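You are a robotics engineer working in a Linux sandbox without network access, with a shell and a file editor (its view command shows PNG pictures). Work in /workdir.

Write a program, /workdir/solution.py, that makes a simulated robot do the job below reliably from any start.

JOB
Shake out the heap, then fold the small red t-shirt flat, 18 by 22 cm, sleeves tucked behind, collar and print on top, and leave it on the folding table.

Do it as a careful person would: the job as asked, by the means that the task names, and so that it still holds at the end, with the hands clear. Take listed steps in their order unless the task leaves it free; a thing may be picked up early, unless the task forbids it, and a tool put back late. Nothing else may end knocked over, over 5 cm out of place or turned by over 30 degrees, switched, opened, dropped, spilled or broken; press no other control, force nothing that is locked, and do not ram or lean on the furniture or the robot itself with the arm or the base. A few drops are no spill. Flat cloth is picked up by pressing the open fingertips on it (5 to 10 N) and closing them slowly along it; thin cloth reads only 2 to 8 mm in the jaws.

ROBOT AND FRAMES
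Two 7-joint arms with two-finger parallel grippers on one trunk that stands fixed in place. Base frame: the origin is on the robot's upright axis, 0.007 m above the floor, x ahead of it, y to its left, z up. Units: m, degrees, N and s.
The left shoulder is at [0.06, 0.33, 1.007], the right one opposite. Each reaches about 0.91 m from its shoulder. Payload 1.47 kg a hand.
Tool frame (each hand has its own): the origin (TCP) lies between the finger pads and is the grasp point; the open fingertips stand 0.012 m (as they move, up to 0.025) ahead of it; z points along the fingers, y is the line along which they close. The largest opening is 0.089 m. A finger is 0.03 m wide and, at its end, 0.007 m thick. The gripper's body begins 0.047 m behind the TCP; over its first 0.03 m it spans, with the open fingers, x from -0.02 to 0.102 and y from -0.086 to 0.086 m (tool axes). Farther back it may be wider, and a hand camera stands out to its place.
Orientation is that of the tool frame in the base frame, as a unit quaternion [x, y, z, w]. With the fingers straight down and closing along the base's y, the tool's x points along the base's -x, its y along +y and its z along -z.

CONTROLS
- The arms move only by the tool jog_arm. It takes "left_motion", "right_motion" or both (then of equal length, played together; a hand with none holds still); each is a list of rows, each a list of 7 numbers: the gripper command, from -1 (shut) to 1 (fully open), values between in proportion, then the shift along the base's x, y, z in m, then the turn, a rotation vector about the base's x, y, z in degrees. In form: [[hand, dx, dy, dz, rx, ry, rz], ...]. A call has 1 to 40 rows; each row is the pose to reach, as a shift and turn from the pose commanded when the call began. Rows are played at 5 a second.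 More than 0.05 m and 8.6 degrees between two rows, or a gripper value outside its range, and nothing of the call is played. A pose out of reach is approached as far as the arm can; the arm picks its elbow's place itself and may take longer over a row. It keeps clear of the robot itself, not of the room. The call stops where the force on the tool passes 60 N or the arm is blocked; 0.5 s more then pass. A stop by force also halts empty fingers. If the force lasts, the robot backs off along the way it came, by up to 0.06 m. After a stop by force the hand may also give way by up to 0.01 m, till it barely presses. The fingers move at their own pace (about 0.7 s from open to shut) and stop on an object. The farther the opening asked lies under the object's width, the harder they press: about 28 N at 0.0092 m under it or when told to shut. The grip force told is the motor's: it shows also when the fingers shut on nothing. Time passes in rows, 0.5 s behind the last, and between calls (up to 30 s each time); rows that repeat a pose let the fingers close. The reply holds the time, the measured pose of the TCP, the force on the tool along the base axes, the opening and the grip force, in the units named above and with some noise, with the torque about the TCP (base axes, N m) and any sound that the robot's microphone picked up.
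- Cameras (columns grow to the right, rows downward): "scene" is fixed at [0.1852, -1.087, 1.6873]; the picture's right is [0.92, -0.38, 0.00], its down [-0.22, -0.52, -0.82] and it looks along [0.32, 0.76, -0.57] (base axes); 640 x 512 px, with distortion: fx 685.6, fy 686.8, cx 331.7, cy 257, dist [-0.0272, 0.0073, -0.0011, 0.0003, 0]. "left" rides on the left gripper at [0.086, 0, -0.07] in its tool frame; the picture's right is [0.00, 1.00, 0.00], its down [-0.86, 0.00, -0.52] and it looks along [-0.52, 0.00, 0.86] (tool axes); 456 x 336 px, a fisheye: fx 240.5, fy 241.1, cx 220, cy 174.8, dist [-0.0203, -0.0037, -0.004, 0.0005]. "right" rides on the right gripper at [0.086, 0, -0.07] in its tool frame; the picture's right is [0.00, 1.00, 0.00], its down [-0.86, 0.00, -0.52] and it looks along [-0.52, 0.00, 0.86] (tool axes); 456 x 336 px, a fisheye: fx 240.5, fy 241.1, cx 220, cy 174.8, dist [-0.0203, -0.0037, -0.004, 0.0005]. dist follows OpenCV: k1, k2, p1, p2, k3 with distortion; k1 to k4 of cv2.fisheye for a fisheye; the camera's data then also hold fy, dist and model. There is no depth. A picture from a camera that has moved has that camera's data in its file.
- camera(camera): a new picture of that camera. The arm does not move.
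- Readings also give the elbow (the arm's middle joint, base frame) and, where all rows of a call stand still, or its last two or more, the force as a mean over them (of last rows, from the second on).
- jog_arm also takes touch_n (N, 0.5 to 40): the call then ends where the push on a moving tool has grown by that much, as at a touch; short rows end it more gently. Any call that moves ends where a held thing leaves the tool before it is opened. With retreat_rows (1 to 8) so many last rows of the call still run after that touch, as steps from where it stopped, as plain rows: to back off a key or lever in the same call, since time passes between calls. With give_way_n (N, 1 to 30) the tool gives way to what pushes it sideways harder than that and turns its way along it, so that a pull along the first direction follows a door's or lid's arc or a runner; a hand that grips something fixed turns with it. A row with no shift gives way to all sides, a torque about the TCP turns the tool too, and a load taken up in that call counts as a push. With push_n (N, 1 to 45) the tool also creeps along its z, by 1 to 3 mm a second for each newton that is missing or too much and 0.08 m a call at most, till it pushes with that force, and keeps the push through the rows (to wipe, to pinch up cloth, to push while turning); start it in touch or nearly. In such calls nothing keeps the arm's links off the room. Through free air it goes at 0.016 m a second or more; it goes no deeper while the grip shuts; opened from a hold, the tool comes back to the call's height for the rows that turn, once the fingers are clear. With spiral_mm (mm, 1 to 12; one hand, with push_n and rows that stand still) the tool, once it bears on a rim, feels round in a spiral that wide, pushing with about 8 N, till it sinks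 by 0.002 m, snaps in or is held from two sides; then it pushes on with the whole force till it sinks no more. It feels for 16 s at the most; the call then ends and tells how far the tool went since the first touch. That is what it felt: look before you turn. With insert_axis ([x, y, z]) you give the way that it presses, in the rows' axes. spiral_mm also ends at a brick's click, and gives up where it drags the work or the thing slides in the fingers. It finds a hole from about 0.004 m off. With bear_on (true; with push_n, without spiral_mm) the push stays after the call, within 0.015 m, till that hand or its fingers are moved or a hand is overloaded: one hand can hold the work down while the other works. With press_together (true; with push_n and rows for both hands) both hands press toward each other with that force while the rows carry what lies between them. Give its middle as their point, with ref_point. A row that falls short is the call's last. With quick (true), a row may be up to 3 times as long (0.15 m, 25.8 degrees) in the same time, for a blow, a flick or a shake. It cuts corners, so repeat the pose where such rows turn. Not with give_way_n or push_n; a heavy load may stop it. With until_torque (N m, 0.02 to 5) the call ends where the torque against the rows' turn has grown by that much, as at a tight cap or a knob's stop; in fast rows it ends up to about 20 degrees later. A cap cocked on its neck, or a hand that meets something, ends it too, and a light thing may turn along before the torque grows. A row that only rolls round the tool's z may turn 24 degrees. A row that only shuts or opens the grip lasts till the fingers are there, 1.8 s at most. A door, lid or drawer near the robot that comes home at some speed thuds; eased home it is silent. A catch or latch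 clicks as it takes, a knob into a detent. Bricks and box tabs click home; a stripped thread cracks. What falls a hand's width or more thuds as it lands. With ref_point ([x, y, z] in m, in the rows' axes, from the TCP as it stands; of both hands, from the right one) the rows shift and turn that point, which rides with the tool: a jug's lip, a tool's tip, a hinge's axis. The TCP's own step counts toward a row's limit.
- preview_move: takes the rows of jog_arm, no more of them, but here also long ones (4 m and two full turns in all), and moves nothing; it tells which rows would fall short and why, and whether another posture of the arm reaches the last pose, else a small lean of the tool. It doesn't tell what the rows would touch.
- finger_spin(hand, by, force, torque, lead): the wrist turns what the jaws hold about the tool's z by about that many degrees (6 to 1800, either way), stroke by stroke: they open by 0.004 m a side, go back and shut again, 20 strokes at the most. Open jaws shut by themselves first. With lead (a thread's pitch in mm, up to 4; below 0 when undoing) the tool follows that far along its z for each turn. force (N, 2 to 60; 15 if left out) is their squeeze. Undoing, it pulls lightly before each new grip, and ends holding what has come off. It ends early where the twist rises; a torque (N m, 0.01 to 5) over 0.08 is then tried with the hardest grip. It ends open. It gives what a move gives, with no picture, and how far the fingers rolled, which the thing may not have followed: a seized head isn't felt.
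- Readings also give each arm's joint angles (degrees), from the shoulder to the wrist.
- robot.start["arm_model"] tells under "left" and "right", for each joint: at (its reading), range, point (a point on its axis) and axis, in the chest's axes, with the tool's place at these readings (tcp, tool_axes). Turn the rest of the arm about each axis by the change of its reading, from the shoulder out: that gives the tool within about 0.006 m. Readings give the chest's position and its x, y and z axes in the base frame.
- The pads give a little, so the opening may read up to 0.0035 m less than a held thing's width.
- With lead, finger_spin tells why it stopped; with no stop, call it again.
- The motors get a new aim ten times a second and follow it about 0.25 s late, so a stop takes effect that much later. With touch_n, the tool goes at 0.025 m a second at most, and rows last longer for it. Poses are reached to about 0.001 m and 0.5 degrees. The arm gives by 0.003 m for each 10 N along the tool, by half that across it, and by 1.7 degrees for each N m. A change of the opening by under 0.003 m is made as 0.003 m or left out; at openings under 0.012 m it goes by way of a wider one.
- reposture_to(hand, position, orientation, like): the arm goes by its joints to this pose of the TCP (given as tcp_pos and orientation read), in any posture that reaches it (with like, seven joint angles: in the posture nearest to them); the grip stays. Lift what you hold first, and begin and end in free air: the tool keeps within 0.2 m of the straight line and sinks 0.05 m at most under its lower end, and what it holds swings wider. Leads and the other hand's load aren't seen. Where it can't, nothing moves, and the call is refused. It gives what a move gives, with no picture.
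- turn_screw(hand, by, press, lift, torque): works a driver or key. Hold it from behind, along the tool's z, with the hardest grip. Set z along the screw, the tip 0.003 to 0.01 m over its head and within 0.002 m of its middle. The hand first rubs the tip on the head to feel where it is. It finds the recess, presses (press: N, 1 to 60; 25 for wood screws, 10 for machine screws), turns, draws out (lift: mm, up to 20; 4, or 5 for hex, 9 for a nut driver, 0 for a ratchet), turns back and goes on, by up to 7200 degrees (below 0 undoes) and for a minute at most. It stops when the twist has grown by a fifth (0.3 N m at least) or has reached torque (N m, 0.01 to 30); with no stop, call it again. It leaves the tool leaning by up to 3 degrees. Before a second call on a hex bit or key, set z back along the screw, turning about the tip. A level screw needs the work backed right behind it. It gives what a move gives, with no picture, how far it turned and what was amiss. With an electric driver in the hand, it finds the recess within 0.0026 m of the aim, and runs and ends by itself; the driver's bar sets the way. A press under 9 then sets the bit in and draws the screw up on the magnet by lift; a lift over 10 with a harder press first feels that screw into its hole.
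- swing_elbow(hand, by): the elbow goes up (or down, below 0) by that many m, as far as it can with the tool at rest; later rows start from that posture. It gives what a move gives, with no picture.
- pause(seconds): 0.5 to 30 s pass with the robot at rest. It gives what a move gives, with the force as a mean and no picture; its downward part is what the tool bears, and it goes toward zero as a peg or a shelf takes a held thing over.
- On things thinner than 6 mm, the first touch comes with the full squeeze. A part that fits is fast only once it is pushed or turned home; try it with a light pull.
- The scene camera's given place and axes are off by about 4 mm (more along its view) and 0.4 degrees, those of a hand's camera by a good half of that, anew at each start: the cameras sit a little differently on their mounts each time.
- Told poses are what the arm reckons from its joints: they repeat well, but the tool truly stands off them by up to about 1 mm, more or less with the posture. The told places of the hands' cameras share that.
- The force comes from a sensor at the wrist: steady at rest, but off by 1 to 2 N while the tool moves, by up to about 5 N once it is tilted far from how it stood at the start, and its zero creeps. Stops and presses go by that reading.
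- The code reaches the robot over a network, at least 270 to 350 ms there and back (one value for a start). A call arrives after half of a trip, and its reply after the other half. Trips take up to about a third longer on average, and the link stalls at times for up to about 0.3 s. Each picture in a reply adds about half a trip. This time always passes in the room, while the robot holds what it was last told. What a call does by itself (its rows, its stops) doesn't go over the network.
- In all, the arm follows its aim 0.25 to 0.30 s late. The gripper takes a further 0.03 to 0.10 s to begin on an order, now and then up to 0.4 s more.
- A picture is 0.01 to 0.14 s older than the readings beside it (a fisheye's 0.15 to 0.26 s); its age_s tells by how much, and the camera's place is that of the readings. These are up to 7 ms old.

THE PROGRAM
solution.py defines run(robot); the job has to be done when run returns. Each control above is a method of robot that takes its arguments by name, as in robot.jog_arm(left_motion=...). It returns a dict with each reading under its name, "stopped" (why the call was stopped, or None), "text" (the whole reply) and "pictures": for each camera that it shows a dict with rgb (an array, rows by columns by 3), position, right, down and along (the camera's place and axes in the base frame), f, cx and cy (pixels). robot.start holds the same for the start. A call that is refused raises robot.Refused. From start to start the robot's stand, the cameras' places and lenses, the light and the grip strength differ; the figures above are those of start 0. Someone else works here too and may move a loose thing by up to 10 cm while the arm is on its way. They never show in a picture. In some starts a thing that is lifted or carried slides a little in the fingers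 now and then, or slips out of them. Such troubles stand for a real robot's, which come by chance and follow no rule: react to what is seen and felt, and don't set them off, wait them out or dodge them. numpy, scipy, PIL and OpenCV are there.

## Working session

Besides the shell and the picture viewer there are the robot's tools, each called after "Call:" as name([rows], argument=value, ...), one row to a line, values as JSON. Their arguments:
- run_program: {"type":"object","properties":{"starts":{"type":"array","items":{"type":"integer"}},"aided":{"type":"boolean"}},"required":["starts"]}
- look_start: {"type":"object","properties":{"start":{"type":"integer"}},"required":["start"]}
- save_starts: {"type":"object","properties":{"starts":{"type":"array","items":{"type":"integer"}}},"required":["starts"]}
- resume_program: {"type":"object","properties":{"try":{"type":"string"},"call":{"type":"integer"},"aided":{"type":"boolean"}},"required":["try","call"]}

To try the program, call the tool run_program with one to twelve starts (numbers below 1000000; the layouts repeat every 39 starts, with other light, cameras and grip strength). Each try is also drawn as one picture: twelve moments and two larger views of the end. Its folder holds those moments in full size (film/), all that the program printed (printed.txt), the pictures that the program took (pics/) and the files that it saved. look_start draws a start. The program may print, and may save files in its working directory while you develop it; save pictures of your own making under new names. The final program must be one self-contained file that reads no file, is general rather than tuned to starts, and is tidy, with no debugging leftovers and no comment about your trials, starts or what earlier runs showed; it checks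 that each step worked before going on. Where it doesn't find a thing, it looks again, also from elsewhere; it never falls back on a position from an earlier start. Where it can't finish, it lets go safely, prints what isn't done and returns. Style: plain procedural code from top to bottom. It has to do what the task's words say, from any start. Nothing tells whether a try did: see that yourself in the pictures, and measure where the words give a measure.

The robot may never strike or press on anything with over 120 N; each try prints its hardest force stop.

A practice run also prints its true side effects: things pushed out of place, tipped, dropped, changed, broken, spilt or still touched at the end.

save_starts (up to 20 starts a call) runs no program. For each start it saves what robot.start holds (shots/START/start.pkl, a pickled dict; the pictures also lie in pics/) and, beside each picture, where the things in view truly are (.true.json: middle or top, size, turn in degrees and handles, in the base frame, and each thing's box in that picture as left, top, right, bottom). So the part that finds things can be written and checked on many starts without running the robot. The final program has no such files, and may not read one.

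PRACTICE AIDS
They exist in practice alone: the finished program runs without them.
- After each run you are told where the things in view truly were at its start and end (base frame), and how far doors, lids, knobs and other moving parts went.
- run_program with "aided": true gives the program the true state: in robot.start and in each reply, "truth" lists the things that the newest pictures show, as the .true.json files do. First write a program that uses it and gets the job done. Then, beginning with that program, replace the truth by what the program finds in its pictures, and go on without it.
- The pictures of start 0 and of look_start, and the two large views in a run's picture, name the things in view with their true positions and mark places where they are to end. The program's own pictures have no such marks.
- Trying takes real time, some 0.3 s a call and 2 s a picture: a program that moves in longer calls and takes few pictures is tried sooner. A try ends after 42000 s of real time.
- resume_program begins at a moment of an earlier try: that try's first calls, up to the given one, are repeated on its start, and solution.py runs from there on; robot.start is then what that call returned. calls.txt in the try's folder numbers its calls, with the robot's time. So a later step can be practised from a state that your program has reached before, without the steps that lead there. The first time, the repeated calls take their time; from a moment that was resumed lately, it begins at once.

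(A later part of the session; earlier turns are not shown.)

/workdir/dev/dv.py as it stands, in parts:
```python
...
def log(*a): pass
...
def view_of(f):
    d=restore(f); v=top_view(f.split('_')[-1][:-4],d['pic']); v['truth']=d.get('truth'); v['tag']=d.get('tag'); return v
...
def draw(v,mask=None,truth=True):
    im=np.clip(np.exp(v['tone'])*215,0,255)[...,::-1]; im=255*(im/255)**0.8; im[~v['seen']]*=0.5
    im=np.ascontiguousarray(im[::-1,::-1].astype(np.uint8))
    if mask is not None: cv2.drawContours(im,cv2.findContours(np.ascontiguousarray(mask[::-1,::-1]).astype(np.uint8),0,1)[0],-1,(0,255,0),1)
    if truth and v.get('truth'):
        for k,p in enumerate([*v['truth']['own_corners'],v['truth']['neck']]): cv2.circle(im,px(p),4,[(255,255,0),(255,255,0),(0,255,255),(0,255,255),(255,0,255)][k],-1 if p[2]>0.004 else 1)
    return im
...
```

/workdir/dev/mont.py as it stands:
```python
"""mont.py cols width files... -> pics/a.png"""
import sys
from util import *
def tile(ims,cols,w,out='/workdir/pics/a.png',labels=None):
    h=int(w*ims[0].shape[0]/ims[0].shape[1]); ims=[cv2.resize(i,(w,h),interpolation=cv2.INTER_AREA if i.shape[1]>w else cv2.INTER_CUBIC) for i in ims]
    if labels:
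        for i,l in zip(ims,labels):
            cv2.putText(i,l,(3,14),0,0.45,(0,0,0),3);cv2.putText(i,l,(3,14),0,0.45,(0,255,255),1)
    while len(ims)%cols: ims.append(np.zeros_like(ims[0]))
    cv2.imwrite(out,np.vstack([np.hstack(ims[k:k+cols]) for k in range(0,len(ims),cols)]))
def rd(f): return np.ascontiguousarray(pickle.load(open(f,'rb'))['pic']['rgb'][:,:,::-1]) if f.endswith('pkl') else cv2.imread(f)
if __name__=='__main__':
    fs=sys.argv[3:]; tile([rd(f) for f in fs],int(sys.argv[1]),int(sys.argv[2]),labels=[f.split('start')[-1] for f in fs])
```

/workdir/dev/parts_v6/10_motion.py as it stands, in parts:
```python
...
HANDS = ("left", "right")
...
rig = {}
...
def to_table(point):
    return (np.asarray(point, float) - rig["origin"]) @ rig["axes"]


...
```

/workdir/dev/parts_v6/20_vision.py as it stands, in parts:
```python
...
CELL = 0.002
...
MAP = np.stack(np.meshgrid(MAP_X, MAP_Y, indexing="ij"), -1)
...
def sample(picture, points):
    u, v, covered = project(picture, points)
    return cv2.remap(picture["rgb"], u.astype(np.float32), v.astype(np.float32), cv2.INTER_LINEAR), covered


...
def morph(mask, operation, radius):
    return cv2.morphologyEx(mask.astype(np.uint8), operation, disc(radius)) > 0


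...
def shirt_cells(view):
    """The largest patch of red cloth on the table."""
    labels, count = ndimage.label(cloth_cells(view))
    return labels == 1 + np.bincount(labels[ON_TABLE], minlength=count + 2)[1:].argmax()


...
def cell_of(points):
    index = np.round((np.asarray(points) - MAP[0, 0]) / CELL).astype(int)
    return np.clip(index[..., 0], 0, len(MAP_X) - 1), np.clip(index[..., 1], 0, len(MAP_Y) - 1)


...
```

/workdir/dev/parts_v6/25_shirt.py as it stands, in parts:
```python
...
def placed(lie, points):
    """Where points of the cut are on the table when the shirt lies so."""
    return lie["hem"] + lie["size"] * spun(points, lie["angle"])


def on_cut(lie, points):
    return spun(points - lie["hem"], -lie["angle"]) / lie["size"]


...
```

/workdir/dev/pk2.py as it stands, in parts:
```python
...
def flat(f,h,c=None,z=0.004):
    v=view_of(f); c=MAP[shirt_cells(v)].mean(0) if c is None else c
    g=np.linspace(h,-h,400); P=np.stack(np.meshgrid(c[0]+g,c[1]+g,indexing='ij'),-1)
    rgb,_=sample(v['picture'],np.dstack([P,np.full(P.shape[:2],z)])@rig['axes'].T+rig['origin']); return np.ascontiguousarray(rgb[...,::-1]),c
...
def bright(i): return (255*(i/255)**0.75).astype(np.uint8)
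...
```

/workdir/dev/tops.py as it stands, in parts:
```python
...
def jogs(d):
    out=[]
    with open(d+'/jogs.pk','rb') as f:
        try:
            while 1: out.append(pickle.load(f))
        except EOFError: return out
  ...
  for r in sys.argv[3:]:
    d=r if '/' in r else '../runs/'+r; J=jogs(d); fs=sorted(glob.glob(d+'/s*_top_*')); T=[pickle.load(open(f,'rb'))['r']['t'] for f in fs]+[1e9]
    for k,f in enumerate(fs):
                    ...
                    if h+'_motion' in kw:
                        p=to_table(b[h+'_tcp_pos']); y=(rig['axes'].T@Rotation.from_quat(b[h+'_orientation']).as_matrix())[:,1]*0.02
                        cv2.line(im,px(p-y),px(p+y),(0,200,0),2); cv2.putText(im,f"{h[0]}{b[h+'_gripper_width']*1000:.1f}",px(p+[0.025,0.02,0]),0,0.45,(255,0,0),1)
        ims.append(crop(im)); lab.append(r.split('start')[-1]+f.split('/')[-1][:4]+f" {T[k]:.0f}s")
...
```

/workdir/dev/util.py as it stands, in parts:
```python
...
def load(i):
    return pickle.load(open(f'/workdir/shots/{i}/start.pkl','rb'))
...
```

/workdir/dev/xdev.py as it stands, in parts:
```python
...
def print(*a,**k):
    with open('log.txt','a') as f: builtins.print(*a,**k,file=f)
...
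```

View /workdir/pics/b.png

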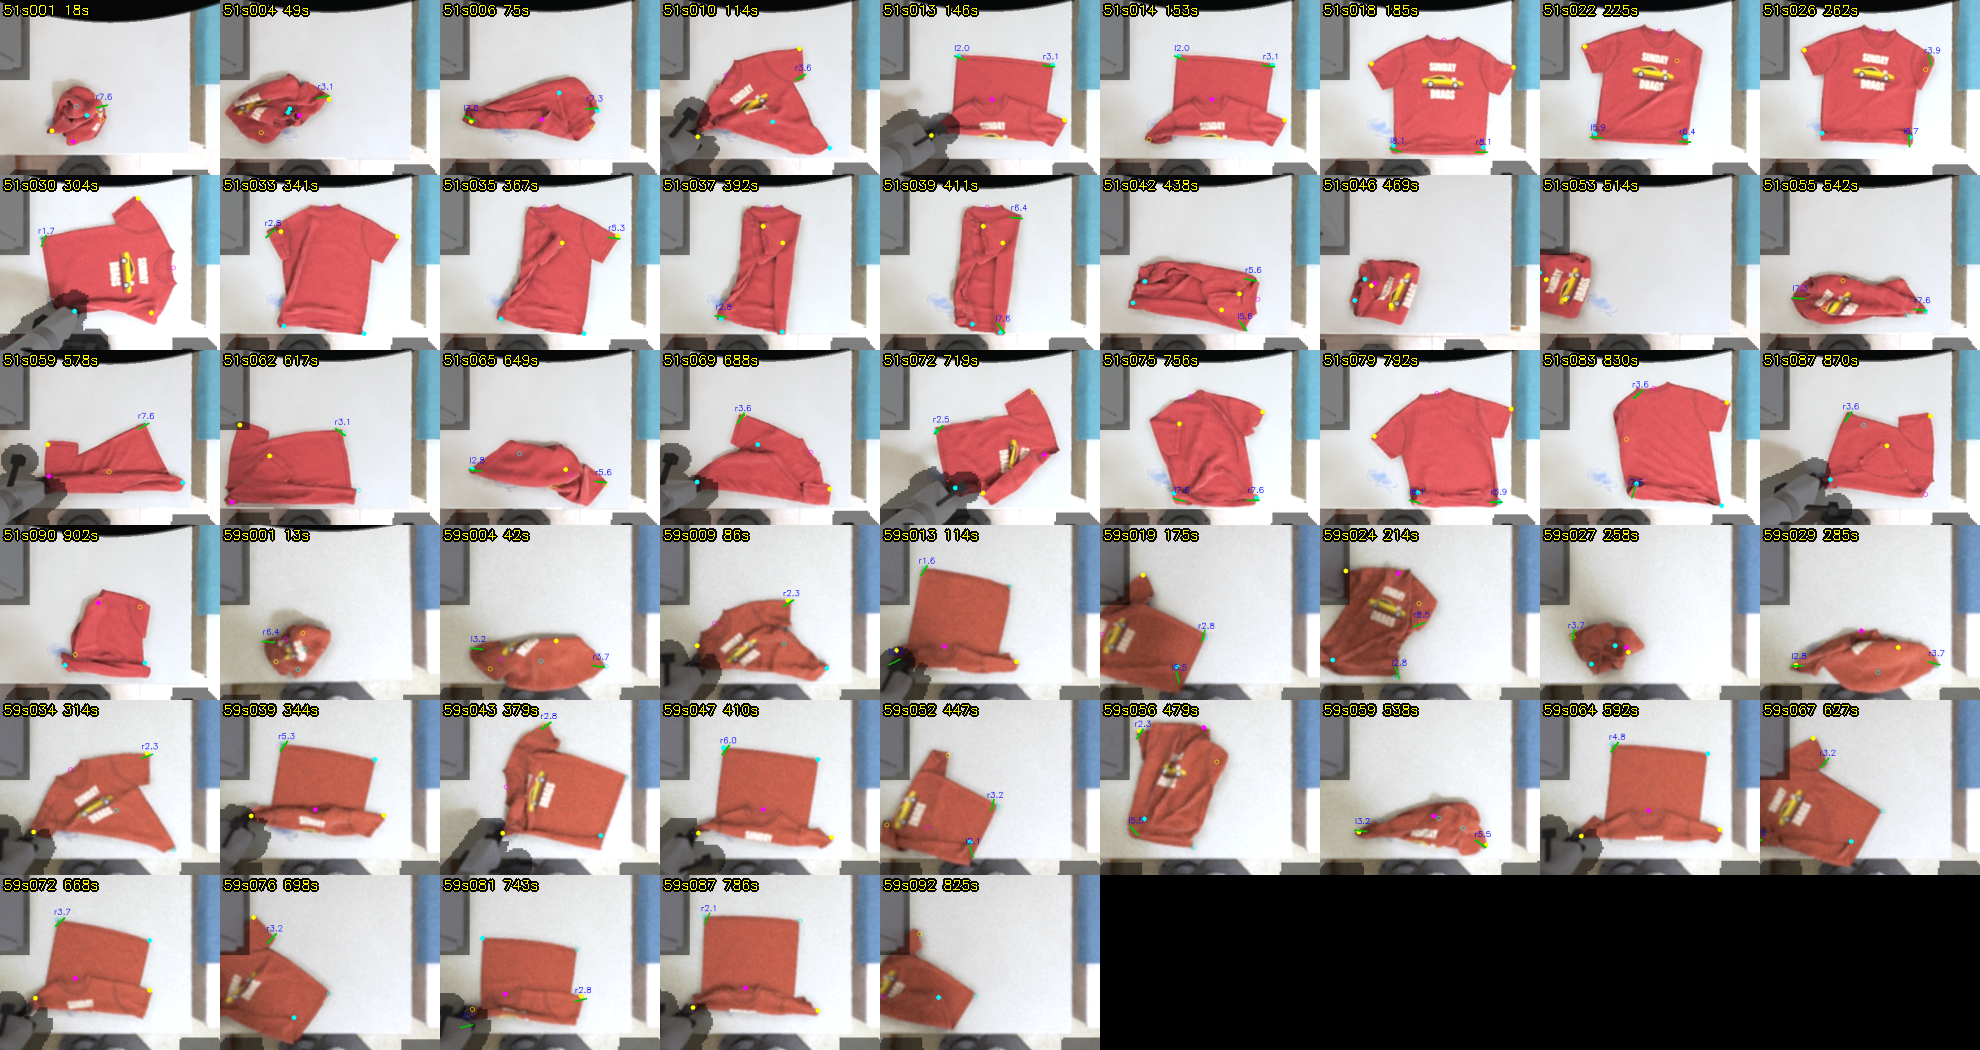

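```bash
cd /workdir/dev; cat > sq2.py <<'E'
"""fold sequences, shirt upright, with true neck/hem marks and pinches"""
from dv import *
from tops import jogs
ims=[];lab=[]; COLS=6
for d in sys.argv[2:]:
    J=jogs(d); fs=sorted(glob.glob(d+'/s*_top_*')); D=[pickle.load(open(f,'rb')) for f in fs]; on=[bool((x.get('memo') or {}).get('lie')) for x in D]; row=[]
    for k in range(len(fs)-1):
        if not on[k+1]:
            row=[]; continue
        v=view_of(fs[k]); m=D[k+1]['memo']; lie=m['lie'] if not(on[k] and m['drags']>D[k]['memo']['drags']) else D[k]['memo']['lie']; lie={**lie,'size':1}
        g=np.linspace(0.26,-0.26,400); P=placed(lie,np.stack(np.meshgrid(0.21+g,g,indexing='ij'),-1))
        im=np.ascontiguousarray(sample(v['picture'],np.dstack([P,np.full(P.shape[:2],0.004)])@rig['axes'].T+rig['origin'])[0][...,::-1]); im=(255*(im/255)**0.7).astype(np.uint8)
        def q(p): a,b=on_cut(lie,p[:2]); return int((0.26-b)/0.0013),int((0.47-a)/0.0013)
        if v['truth']:
            for j,p in enumerate([*v['truth']['own_corners'],v['truth']['neck']]): cv2.circle(im,q(p),4,[(255,255,0),(0,255,255),(255,0,255)][j//2],-1)
        for a,kw,b in J:
            if 'push_n' in kw and D[k]['r']['t']<b['t']<D[k+1]['r']['t']:
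                for h in HANDS:
                    if h+'_motion' in kw:
                        M=rig['axes'].T@Rotation.from_quat(b[h+'_orientation']).as_matrix(); p=to_table(b[h+'_tcp_pos'])+0.0245*M[:,2]; y=M[:,1]*0.017
                        cv2.line(im,q(p-y),q(p+y),(0,160,0),2); cv2.putText(im,f"{h[0]}{b[h+'_gripper_width']*1000:.1f}",np.add(q(p),[5,-12]),0,0.55,(255,0,0),1)
        row.append((im,d.split('start')[-1]+fs[k].split('/')[-1][:4]))
        if m['halved']:
            row=row[:COLS-1]+row[-1:] if len(row)>COLS else row+[(0*im,'')]*(COLS-len(row)); ims+=[r[0] for r in row]; lab+=[r[1] for r in row]; row=[]
tile(ims,COLS,int(sys.argv[1]),labels=lab)
E
python3 sq2.py 300 ../runs/024_start{23,24,27,31,32}
```

```text
(no output)
```

View /workdir/pics/a.png

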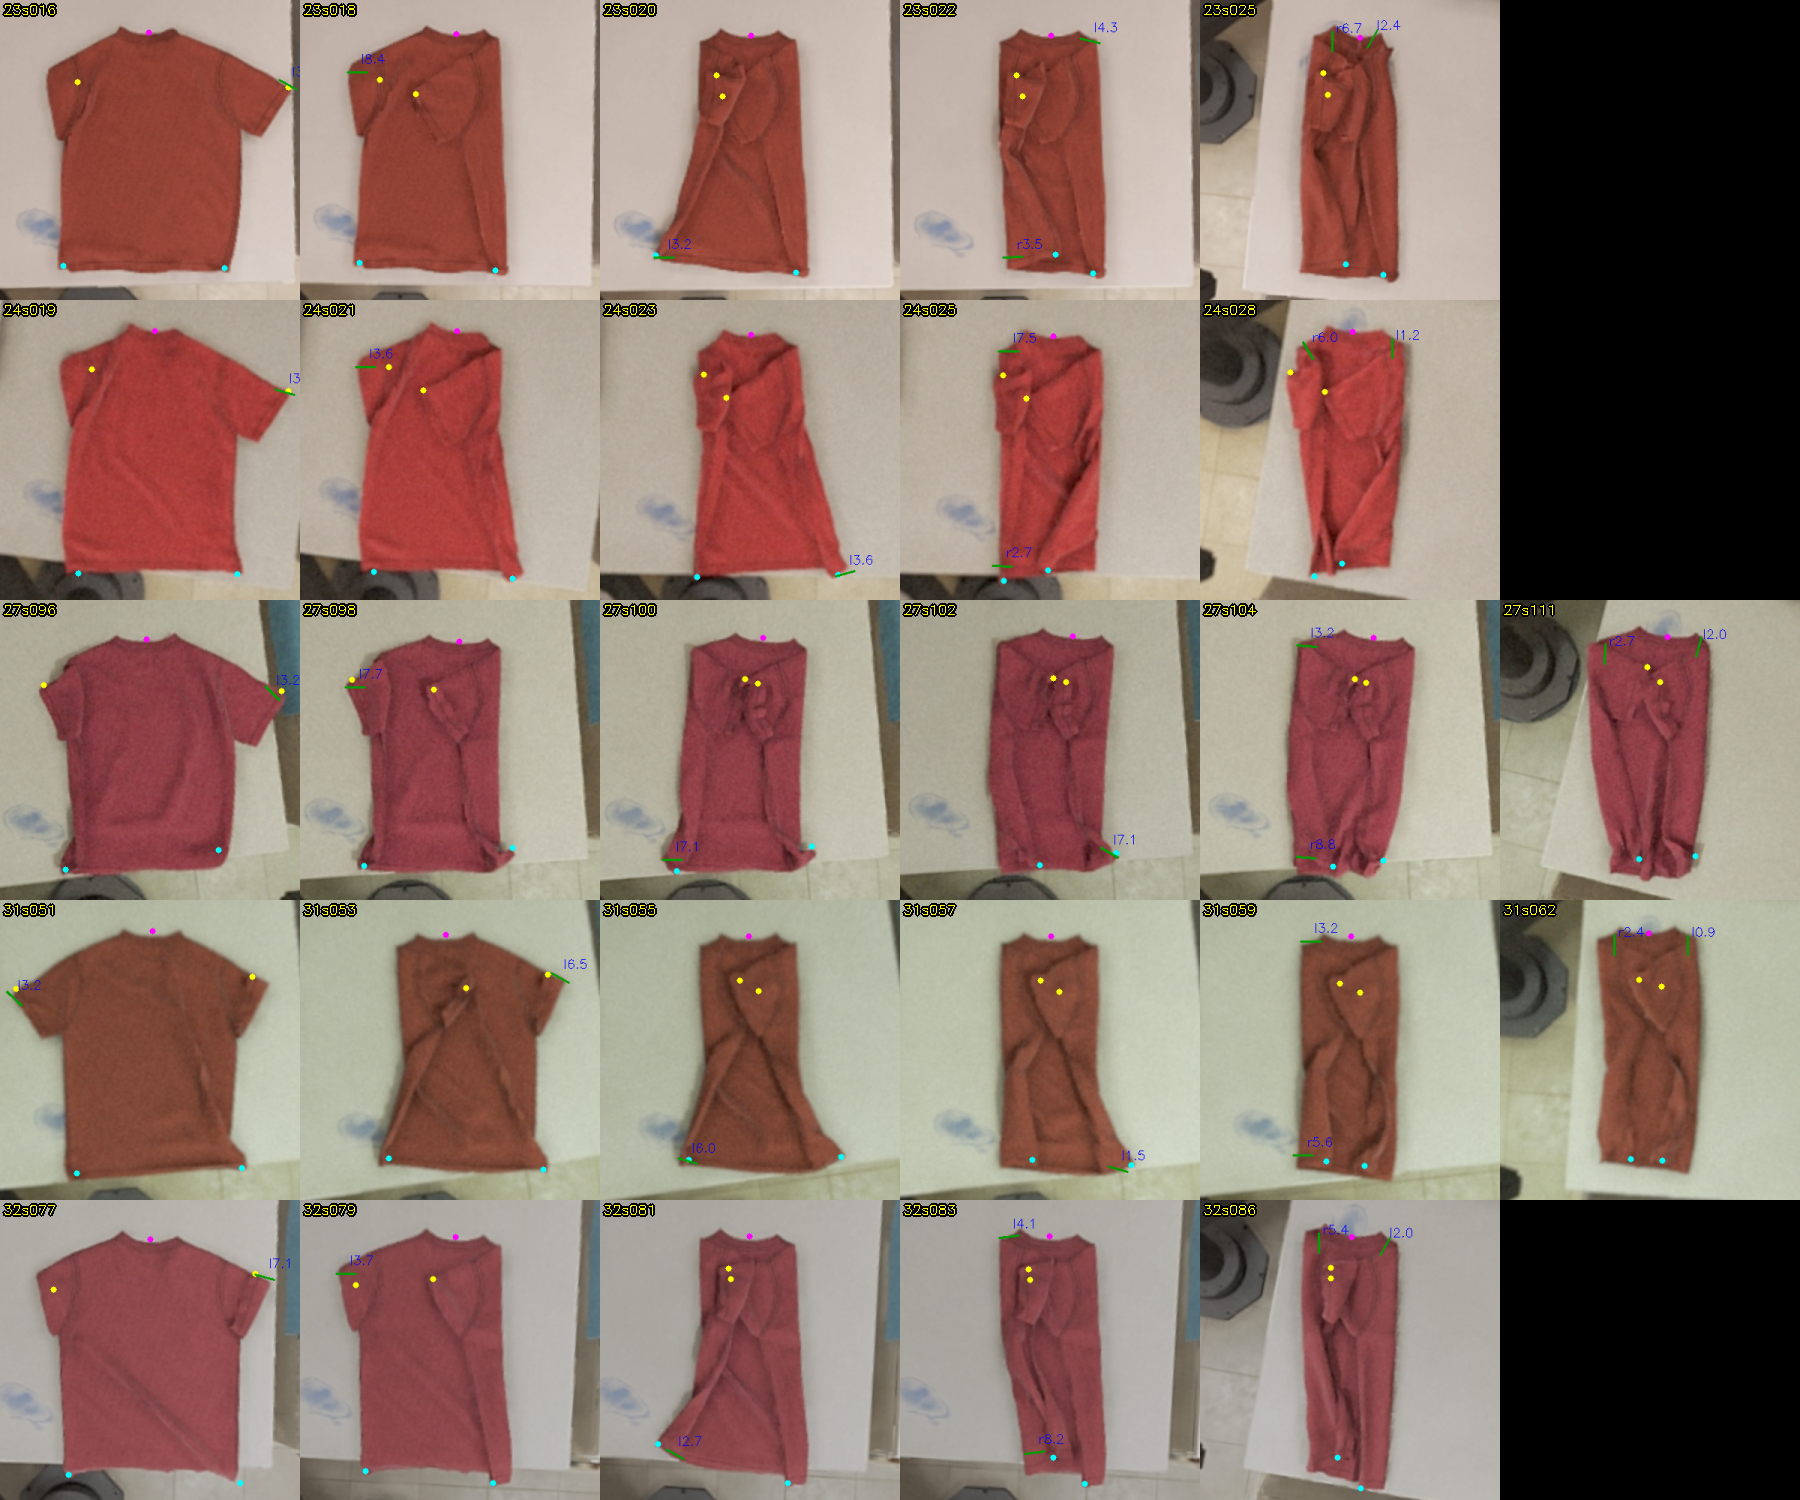

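```bash
cd /workdir/dev; for s in 25 30 51; do grep -hE "close|rake|pat " ../runs/024_start$s/log.txt | cut -c1-28 | tr -s ' \n' ' '; echo; done; cat > st.py <<'E'
"""plane sweep on close pairs"""
from dv import *
import time
def heights(pics,c,half=0.16):
    g=np.arange(-half,half,CELL); P=np.stack(np.meshgrid(c[0]+g,c[1]+g,indexing='ij'),-1); Z=np.arange(-0.004,0.085,0.002); S=[]; In=[]
    bl=lambda a,s:cv2.GaussianBlur(a,(0,0),s)
    for z in Z:
        X=np.dstack([P,np.full(P.shape[:2],z)])@rig['axes'].T+rig['origin']; T=[np.log(sample(p,X)[0].astype('f4')+6) for p in pics]
        a,b=[t[...,0]+t[...,1]*0.5 for t in T]; a,b=a-bl(a,2.5),b-bl(b,2.5); a,b=[x/np.sqrt(bl(x*x,2)+0.01**2) for x in(a,b)]
        S.append(bl(a*b,4)/np.sqrt(bl(a*a,4)*bl(b*b,4)+1e-9)); In.append(np.minimum(*[t[...,0]-t[...,2] for t in T]))
    S=np.array(S); k=S.argmax(0); return P,Z[k],S.max(0),np.take_along_axis(np.array(In),k[None],0)[0]
if __name__=='__main__':
  from pk2 import flat,bright
  ims=[];lab=[]
  for d in sys.argv[1:]:
    L=[l.split() for l in open(d+'/log.txt') if l.startswith('  close')]
    if not L: continue
    F=[glob.glob(f'{d}/{l[1]}_*')[0] for l in L]; V=[view_of(f) for f in F[:2]]; c=np.mean([MAP[shirt_cells(v)].mean(0) for v in V],0); t=time.time()
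    P,Hh,q,red=heights([v['picture'] for v in V],c); m=morph(shirt_cells(V[0])&shirt_cells(V[1]),cv2.MORPH_ERODE,0.012)[cell_of(P)]; ok=m&(q>0.5); Hm=ndimage.median_filter(np.where(ok,Hh,0),5)
    print(d[-2:],L[0][3],'max',Hm.max().round(3),'p95',np.percentile(Hh[ok],[50,95,99]).round(3),'ok',(ok.sum()/m.sum()).round(2),f'{time.time()-t:.1f}s')
    im=cv2.applyColorMap(np.clip(Hh/0.07*255,0,255).astype('u1'),cv2.COLORMAP_JET); im[~ok]//=4
    ims+=[bright(flat(F[0],0.16,c,0.025)[0]),cv2.resize(im[::-1,::-1],(400,400)),bright(flat(F[2],0.16,c,0.025)[0])]; lab+=[d[-2:]+' '+L[0][3],'','raked '+L[2][3]]
  tile(ims,9,210,labels=lab)
E
python3 st.py ../runs/024_start*
```

```text
 close s079 800s 0.04 close s080 802s 0.04 rake 0.028 -15 180 close s081 811s 0.04 rake 0.018 -15 180 close s082 821s 0.041 pat -0.080 -0.000 [-0.306 pat 0.070 0.011 [0.593, - close s083 837s 0.04 
 close s078 802s 0.04 close s079 805s 0.04 no rake (right room [-0.0 close s080 807s 0.04 no rake (right room [-0.0 close s081 809s 0.04 pat -0.080 0.009 [-0.308, pat 0.070 0.010 [-0.804, close s082 825s 0.037 
 close s048 476s 0.046 close s049 478s 0.046 rake 0.028 30 0 close s050 487s 0.044 rake 0.018 30 0 close s051 496s 0.045 pat -0.080 -0.000 [-0.2, pat 0.070 0.011 [-0.3, 0. close s052 511s 0.039 
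23 0.058 max 0.048 p95 [0.024 0.042 0.048] ok 0.95 0.1s
24 0.056 max 0.084 p95 [0.03  0.048 0.074] ok 0.93 0.1s
25 0.04 max 0.076 p95 [0.028 0.038 0.068] ok 0.85 0.1s
27 0.047 max 0.048 p95 [0.03  0.042 0.048] ok 0.85 0.1s
28 0.063 max 0.062 p95 [0.034 0.058 0.062] ok 0.84 0.1s
30 0.04 max 0.082 p95 [0.032 0.04  0.042] ok 0.98 0.1s
31 0.059 max 0.082 p95 [0.036 0.054 0.058] ok 0.93 0.1s
32 0.057 max 0.084 p95 [0.026 0.05  0.076] ok 0.99 0.1s
51 0.046 max 0.084 p95 [0.03  0.044 0.084] ok 0.9 0.1s
```

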